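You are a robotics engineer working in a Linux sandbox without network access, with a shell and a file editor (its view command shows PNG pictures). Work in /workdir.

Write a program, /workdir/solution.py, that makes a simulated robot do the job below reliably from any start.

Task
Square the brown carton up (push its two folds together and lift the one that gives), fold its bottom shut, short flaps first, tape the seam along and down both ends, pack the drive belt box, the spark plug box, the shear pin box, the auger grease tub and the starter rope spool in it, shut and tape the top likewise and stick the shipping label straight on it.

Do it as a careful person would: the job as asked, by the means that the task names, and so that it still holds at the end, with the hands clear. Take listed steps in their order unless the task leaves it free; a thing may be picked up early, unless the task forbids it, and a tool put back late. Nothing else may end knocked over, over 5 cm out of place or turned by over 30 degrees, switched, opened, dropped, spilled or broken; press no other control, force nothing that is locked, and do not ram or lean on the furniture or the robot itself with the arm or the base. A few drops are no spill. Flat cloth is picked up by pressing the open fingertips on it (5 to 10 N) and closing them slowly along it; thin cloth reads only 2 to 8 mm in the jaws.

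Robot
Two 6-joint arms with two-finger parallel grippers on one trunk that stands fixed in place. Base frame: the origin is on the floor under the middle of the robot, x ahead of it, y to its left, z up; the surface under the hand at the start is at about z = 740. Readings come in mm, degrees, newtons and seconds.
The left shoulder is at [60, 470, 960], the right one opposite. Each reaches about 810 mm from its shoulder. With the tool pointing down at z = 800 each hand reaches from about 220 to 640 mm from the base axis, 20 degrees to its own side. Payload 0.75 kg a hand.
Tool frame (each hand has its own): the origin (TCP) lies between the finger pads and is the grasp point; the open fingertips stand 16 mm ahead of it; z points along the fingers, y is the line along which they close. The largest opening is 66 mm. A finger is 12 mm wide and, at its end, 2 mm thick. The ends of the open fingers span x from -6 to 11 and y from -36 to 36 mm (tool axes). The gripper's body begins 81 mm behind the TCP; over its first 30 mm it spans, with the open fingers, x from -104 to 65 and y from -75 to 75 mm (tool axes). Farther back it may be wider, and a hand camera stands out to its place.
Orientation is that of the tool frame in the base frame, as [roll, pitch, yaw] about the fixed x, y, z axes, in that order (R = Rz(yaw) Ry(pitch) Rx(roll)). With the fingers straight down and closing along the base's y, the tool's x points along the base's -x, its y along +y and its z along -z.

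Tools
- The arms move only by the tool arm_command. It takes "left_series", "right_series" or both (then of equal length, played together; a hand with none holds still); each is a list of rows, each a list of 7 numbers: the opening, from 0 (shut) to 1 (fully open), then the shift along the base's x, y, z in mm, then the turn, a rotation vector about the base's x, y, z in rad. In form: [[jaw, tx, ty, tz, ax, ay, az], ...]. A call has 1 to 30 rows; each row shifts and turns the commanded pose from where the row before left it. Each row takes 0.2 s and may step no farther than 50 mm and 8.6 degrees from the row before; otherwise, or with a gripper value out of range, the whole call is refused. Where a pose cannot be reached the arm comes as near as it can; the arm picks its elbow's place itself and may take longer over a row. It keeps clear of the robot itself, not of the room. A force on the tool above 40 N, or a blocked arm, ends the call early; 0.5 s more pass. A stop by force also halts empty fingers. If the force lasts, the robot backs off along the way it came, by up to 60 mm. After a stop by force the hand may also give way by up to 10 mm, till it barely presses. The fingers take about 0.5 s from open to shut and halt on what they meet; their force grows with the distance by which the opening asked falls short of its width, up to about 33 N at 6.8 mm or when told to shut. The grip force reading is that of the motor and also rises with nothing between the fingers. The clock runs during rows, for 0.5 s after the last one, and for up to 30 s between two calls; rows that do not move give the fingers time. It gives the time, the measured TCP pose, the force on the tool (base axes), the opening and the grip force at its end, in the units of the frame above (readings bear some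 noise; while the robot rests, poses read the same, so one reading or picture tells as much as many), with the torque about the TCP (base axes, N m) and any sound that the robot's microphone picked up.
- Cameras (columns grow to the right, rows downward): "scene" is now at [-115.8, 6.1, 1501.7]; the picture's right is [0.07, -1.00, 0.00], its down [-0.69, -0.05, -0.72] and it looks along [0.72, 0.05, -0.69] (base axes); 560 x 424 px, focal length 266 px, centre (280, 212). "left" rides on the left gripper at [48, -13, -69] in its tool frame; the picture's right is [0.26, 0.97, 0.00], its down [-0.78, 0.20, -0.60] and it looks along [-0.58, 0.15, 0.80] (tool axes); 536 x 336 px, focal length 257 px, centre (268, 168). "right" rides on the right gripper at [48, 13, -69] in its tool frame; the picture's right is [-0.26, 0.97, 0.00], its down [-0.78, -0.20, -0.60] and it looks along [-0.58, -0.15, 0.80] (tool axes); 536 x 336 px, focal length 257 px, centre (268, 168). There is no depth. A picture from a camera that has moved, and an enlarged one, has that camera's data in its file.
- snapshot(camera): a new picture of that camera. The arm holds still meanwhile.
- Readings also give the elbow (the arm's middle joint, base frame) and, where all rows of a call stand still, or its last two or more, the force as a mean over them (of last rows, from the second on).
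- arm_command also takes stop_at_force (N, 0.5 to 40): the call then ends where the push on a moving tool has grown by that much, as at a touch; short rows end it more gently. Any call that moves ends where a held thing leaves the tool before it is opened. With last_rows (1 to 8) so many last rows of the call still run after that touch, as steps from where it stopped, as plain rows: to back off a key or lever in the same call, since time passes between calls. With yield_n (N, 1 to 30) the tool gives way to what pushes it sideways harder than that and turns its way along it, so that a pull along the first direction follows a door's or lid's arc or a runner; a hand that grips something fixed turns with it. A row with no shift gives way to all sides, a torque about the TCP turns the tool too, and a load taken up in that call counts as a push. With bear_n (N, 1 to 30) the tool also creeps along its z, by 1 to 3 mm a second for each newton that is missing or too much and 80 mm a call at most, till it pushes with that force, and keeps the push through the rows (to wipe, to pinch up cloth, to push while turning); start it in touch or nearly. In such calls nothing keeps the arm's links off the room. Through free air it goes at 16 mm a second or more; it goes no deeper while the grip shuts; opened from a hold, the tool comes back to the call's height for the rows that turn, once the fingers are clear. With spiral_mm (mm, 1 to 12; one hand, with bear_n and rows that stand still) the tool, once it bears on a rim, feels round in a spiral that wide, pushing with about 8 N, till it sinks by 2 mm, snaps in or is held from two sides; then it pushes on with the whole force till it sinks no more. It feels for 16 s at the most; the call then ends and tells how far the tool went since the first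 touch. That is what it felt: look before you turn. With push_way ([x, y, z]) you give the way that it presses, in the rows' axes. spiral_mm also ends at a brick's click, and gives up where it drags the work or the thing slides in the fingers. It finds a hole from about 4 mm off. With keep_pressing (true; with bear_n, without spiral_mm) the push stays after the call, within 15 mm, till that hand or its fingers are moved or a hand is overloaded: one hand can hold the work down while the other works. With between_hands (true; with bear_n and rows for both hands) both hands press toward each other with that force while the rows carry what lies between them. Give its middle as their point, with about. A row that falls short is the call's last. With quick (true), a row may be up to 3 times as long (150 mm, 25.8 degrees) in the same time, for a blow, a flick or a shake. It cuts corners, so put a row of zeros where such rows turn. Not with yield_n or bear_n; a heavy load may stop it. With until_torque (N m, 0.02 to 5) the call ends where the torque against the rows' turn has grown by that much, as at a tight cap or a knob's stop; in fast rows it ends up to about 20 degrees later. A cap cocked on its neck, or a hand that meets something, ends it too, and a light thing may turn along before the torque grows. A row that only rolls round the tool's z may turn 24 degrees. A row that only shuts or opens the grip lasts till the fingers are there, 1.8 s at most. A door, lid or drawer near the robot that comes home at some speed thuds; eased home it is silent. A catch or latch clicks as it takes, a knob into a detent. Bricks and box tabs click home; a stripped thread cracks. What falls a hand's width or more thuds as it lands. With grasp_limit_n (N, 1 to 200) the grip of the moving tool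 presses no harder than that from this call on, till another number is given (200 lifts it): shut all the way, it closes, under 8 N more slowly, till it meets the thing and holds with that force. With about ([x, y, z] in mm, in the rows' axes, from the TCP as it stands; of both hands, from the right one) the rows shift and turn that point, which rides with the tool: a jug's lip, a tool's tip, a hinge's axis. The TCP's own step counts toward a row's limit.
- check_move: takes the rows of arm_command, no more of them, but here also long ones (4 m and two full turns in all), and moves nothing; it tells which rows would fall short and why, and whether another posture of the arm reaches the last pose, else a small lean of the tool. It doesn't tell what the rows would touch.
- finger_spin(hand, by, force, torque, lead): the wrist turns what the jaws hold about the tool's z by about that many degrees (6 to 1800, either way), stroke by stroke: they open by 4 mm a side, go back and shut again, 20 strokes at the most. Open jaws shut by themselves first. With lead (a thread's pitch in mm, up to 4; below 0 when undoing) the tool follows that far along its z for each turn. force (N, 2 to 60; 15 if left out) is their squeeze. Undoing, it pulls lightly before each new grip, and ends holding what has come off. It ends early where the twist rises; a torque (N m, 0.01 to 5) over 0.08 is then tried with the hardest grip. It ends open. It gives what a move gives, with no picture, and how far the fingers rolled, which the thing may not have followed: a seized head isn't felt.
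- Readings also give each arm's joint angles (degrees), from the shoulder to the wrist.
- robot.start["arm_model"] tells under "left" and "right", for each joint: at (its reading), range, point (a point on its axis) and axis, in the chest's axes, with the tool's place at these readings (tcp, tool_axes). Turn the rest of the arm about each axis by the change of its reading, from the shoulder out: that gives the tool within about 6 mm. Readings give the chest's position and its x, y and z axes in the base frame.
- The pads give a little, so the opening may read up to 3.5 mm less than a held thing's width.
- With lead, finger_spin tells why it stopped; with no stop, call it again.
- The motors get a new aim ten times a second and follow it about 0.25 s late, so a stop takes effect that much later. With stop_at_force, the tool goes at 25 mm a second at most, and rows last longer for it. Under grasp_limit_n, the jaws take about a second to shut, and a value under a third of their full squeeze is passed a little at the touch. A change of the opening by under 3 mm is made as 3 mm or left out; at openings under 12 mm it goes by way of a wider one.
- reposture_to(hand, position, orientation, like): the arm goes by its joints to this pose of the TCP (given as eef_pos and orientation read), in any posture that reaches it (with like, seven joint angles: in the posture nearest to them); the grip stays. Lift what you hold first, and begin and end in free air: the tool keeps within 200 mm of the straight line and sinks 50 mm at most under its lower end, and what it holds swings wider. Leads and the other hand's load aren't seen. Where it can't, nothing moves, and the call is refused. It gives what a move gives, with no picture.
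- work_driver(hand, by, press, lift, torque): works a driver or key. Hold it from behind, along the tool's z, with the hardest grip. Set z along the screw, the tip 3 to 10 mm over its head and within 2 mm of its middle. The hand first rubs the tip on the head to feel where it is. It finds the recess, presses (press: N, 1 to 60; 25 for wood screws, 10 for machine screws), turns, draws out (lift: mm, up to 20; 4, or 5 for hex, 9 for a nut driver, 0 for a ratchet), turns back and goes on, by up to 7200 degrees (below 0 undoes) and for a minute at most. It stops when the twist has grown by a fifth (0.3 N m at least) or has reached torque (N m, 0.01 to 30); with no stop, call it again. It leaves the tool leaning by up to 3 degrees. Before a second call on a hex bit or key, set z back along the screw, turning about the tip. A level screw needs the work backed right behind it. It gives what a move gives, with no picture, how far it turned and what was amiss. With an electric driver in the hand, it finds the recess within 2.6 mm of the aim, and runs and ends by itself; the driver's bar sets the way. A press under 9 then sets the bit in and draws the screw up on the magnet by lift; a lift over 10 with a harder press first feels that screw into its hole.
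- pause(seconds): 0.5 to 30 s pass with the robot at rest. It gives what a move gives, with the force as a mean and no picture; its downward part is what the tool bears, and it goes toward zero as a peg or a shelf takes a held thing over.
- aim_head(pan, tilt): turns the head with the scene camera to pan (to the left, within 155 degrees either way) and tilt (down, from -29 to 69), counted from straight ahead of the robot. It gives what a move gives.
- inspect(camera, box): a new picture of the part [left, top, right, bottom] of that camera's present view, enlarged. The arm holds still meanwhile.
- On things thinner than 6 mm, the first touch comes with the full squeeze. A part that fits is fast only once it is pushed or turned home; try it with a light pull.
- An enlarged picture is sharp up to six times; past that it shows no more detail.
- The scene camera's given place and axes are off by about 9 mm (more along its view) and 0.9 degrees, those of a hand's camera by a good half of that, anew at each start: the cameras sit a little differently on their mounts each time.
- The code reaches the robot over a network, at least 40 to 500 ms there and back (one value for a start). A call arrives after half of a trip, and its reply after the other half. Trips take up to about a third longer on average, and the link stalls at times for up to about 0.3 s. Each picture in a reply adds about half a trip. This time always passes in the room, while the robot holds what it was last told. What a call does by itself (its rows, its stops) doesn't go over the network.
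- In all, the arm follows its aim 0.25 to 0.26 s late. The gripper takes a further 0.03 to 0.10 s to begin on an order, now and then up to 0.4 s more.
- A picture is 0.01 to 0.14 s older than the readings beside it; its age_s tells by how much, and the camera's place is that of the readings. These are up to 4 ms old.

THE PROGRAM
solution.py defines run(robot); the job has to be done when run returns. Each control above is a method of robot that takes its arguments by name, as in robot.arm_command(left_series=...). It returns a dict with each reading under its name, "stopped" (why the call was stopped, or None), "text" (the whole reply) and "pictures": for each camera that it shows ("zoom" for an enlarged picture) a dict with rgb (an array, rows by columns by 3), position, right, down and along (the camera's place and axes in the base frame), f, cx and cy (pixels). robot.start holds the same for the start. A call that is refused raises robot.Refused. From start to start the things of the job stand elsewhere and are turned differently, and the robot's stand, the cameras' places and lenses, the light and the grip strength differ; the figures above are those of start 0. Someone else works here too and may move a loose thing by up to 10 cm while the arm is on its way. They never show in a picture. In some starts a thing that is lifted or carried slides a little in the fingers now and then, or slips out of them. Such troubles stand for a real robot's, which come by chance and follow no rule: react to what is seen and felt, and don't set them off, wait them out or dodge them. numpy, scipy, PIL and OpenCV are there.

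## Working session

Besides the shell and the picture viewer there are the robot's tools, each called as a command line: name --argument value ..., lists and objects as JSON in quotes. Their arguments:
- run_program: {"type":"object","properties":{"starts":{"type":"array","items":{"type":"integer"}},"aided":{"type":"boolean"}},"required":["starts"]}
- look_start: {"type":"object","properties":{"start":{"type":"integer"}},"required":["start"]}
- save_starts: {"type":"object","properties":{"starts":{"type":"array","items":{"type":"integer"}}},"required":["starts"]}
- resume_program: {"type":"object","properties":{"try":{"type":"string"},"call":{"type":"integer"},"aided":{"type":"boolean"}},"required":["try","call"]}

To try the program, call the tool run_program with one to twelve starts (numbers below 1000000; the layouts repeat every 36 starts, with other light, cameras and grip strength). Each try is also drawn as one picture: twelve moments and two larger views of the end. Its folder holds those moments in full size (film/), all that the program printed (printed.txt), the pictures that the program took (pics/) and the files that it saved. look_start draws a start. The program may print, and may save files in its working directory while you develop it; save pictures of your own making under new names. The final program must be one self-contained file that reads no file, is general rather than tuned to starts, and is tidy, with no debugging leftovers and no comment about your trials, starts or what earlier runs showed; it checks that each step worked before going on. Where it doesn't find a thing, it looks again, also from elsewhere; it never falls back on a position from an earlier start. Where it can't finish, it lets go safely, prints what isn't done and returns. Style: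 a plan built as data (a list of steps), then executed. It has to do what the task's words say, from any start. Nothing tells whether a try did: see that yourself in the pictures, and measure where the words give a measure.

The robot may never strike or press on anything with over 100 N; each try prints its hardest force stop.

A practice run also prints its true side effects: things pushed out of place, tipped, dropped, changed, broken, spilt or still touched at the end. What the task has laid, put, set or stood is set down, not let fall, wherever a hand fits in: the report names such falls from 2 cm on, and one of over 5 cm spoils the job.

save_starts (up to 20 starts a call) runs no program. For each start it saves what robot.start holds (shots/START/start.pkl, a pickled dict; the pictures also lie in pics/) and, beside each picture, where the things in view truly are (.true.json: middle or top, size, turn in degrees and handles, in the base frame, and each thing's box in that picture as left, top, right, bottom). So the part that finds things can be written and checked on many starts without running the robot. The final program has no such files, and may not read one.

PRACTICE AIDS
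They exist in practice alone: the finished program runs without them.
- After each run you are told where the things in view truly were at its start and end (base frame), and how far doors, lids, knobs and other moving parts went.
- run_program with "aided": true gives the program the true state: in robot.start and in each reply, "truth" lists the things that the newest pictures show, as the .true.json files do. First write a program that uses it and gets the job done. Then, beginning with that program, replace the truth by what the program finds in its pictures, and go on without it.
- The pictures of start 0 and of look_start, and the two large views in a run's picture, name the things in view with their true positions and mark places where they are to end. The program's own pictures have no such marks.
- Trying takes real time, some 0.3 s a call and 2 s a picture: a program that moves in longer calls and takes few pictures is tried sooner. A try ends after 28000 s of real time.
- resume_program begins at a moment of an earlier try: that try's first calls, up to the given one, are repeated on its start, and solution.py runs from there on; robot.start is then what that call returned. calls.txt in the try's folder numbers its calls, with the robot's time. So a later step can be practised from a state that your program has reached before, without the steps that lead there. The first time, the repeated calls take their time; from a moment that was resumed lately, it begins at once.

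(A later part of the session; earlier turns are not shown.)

View /tmp/b.png

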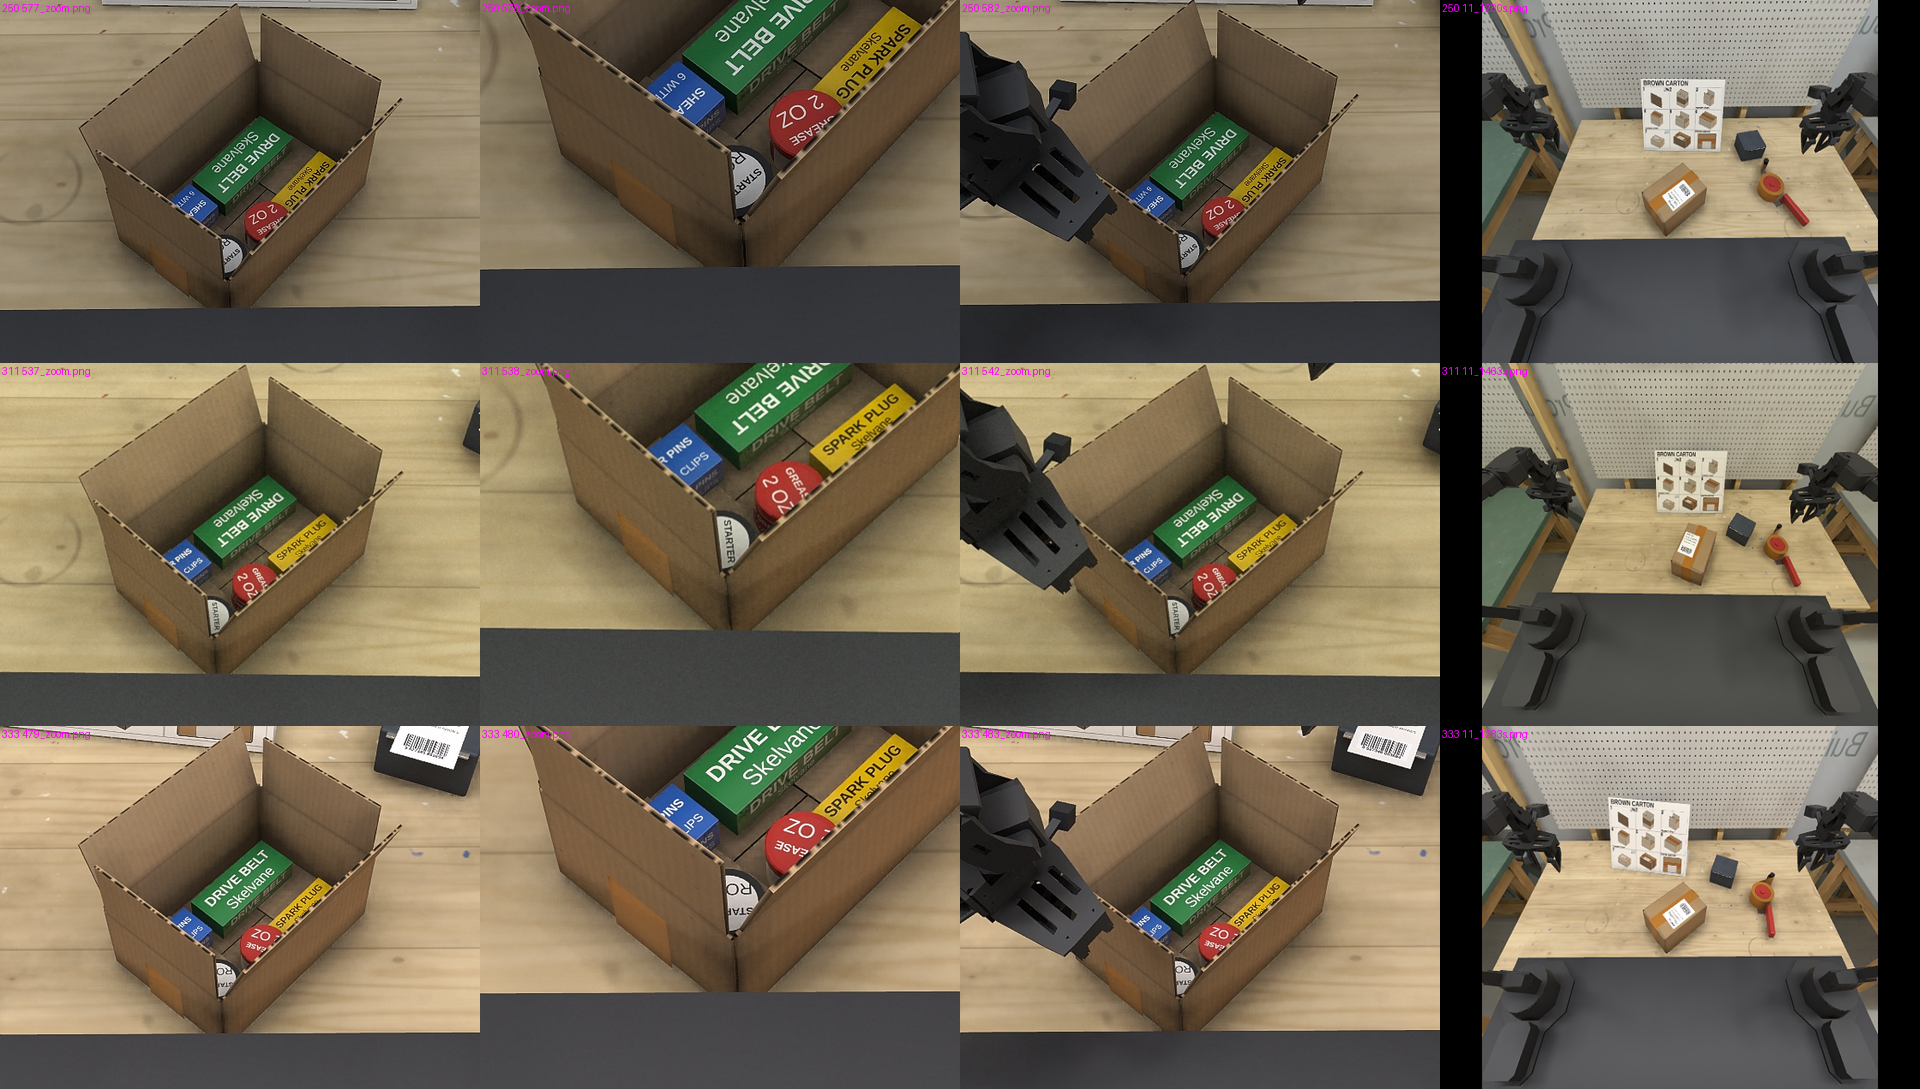

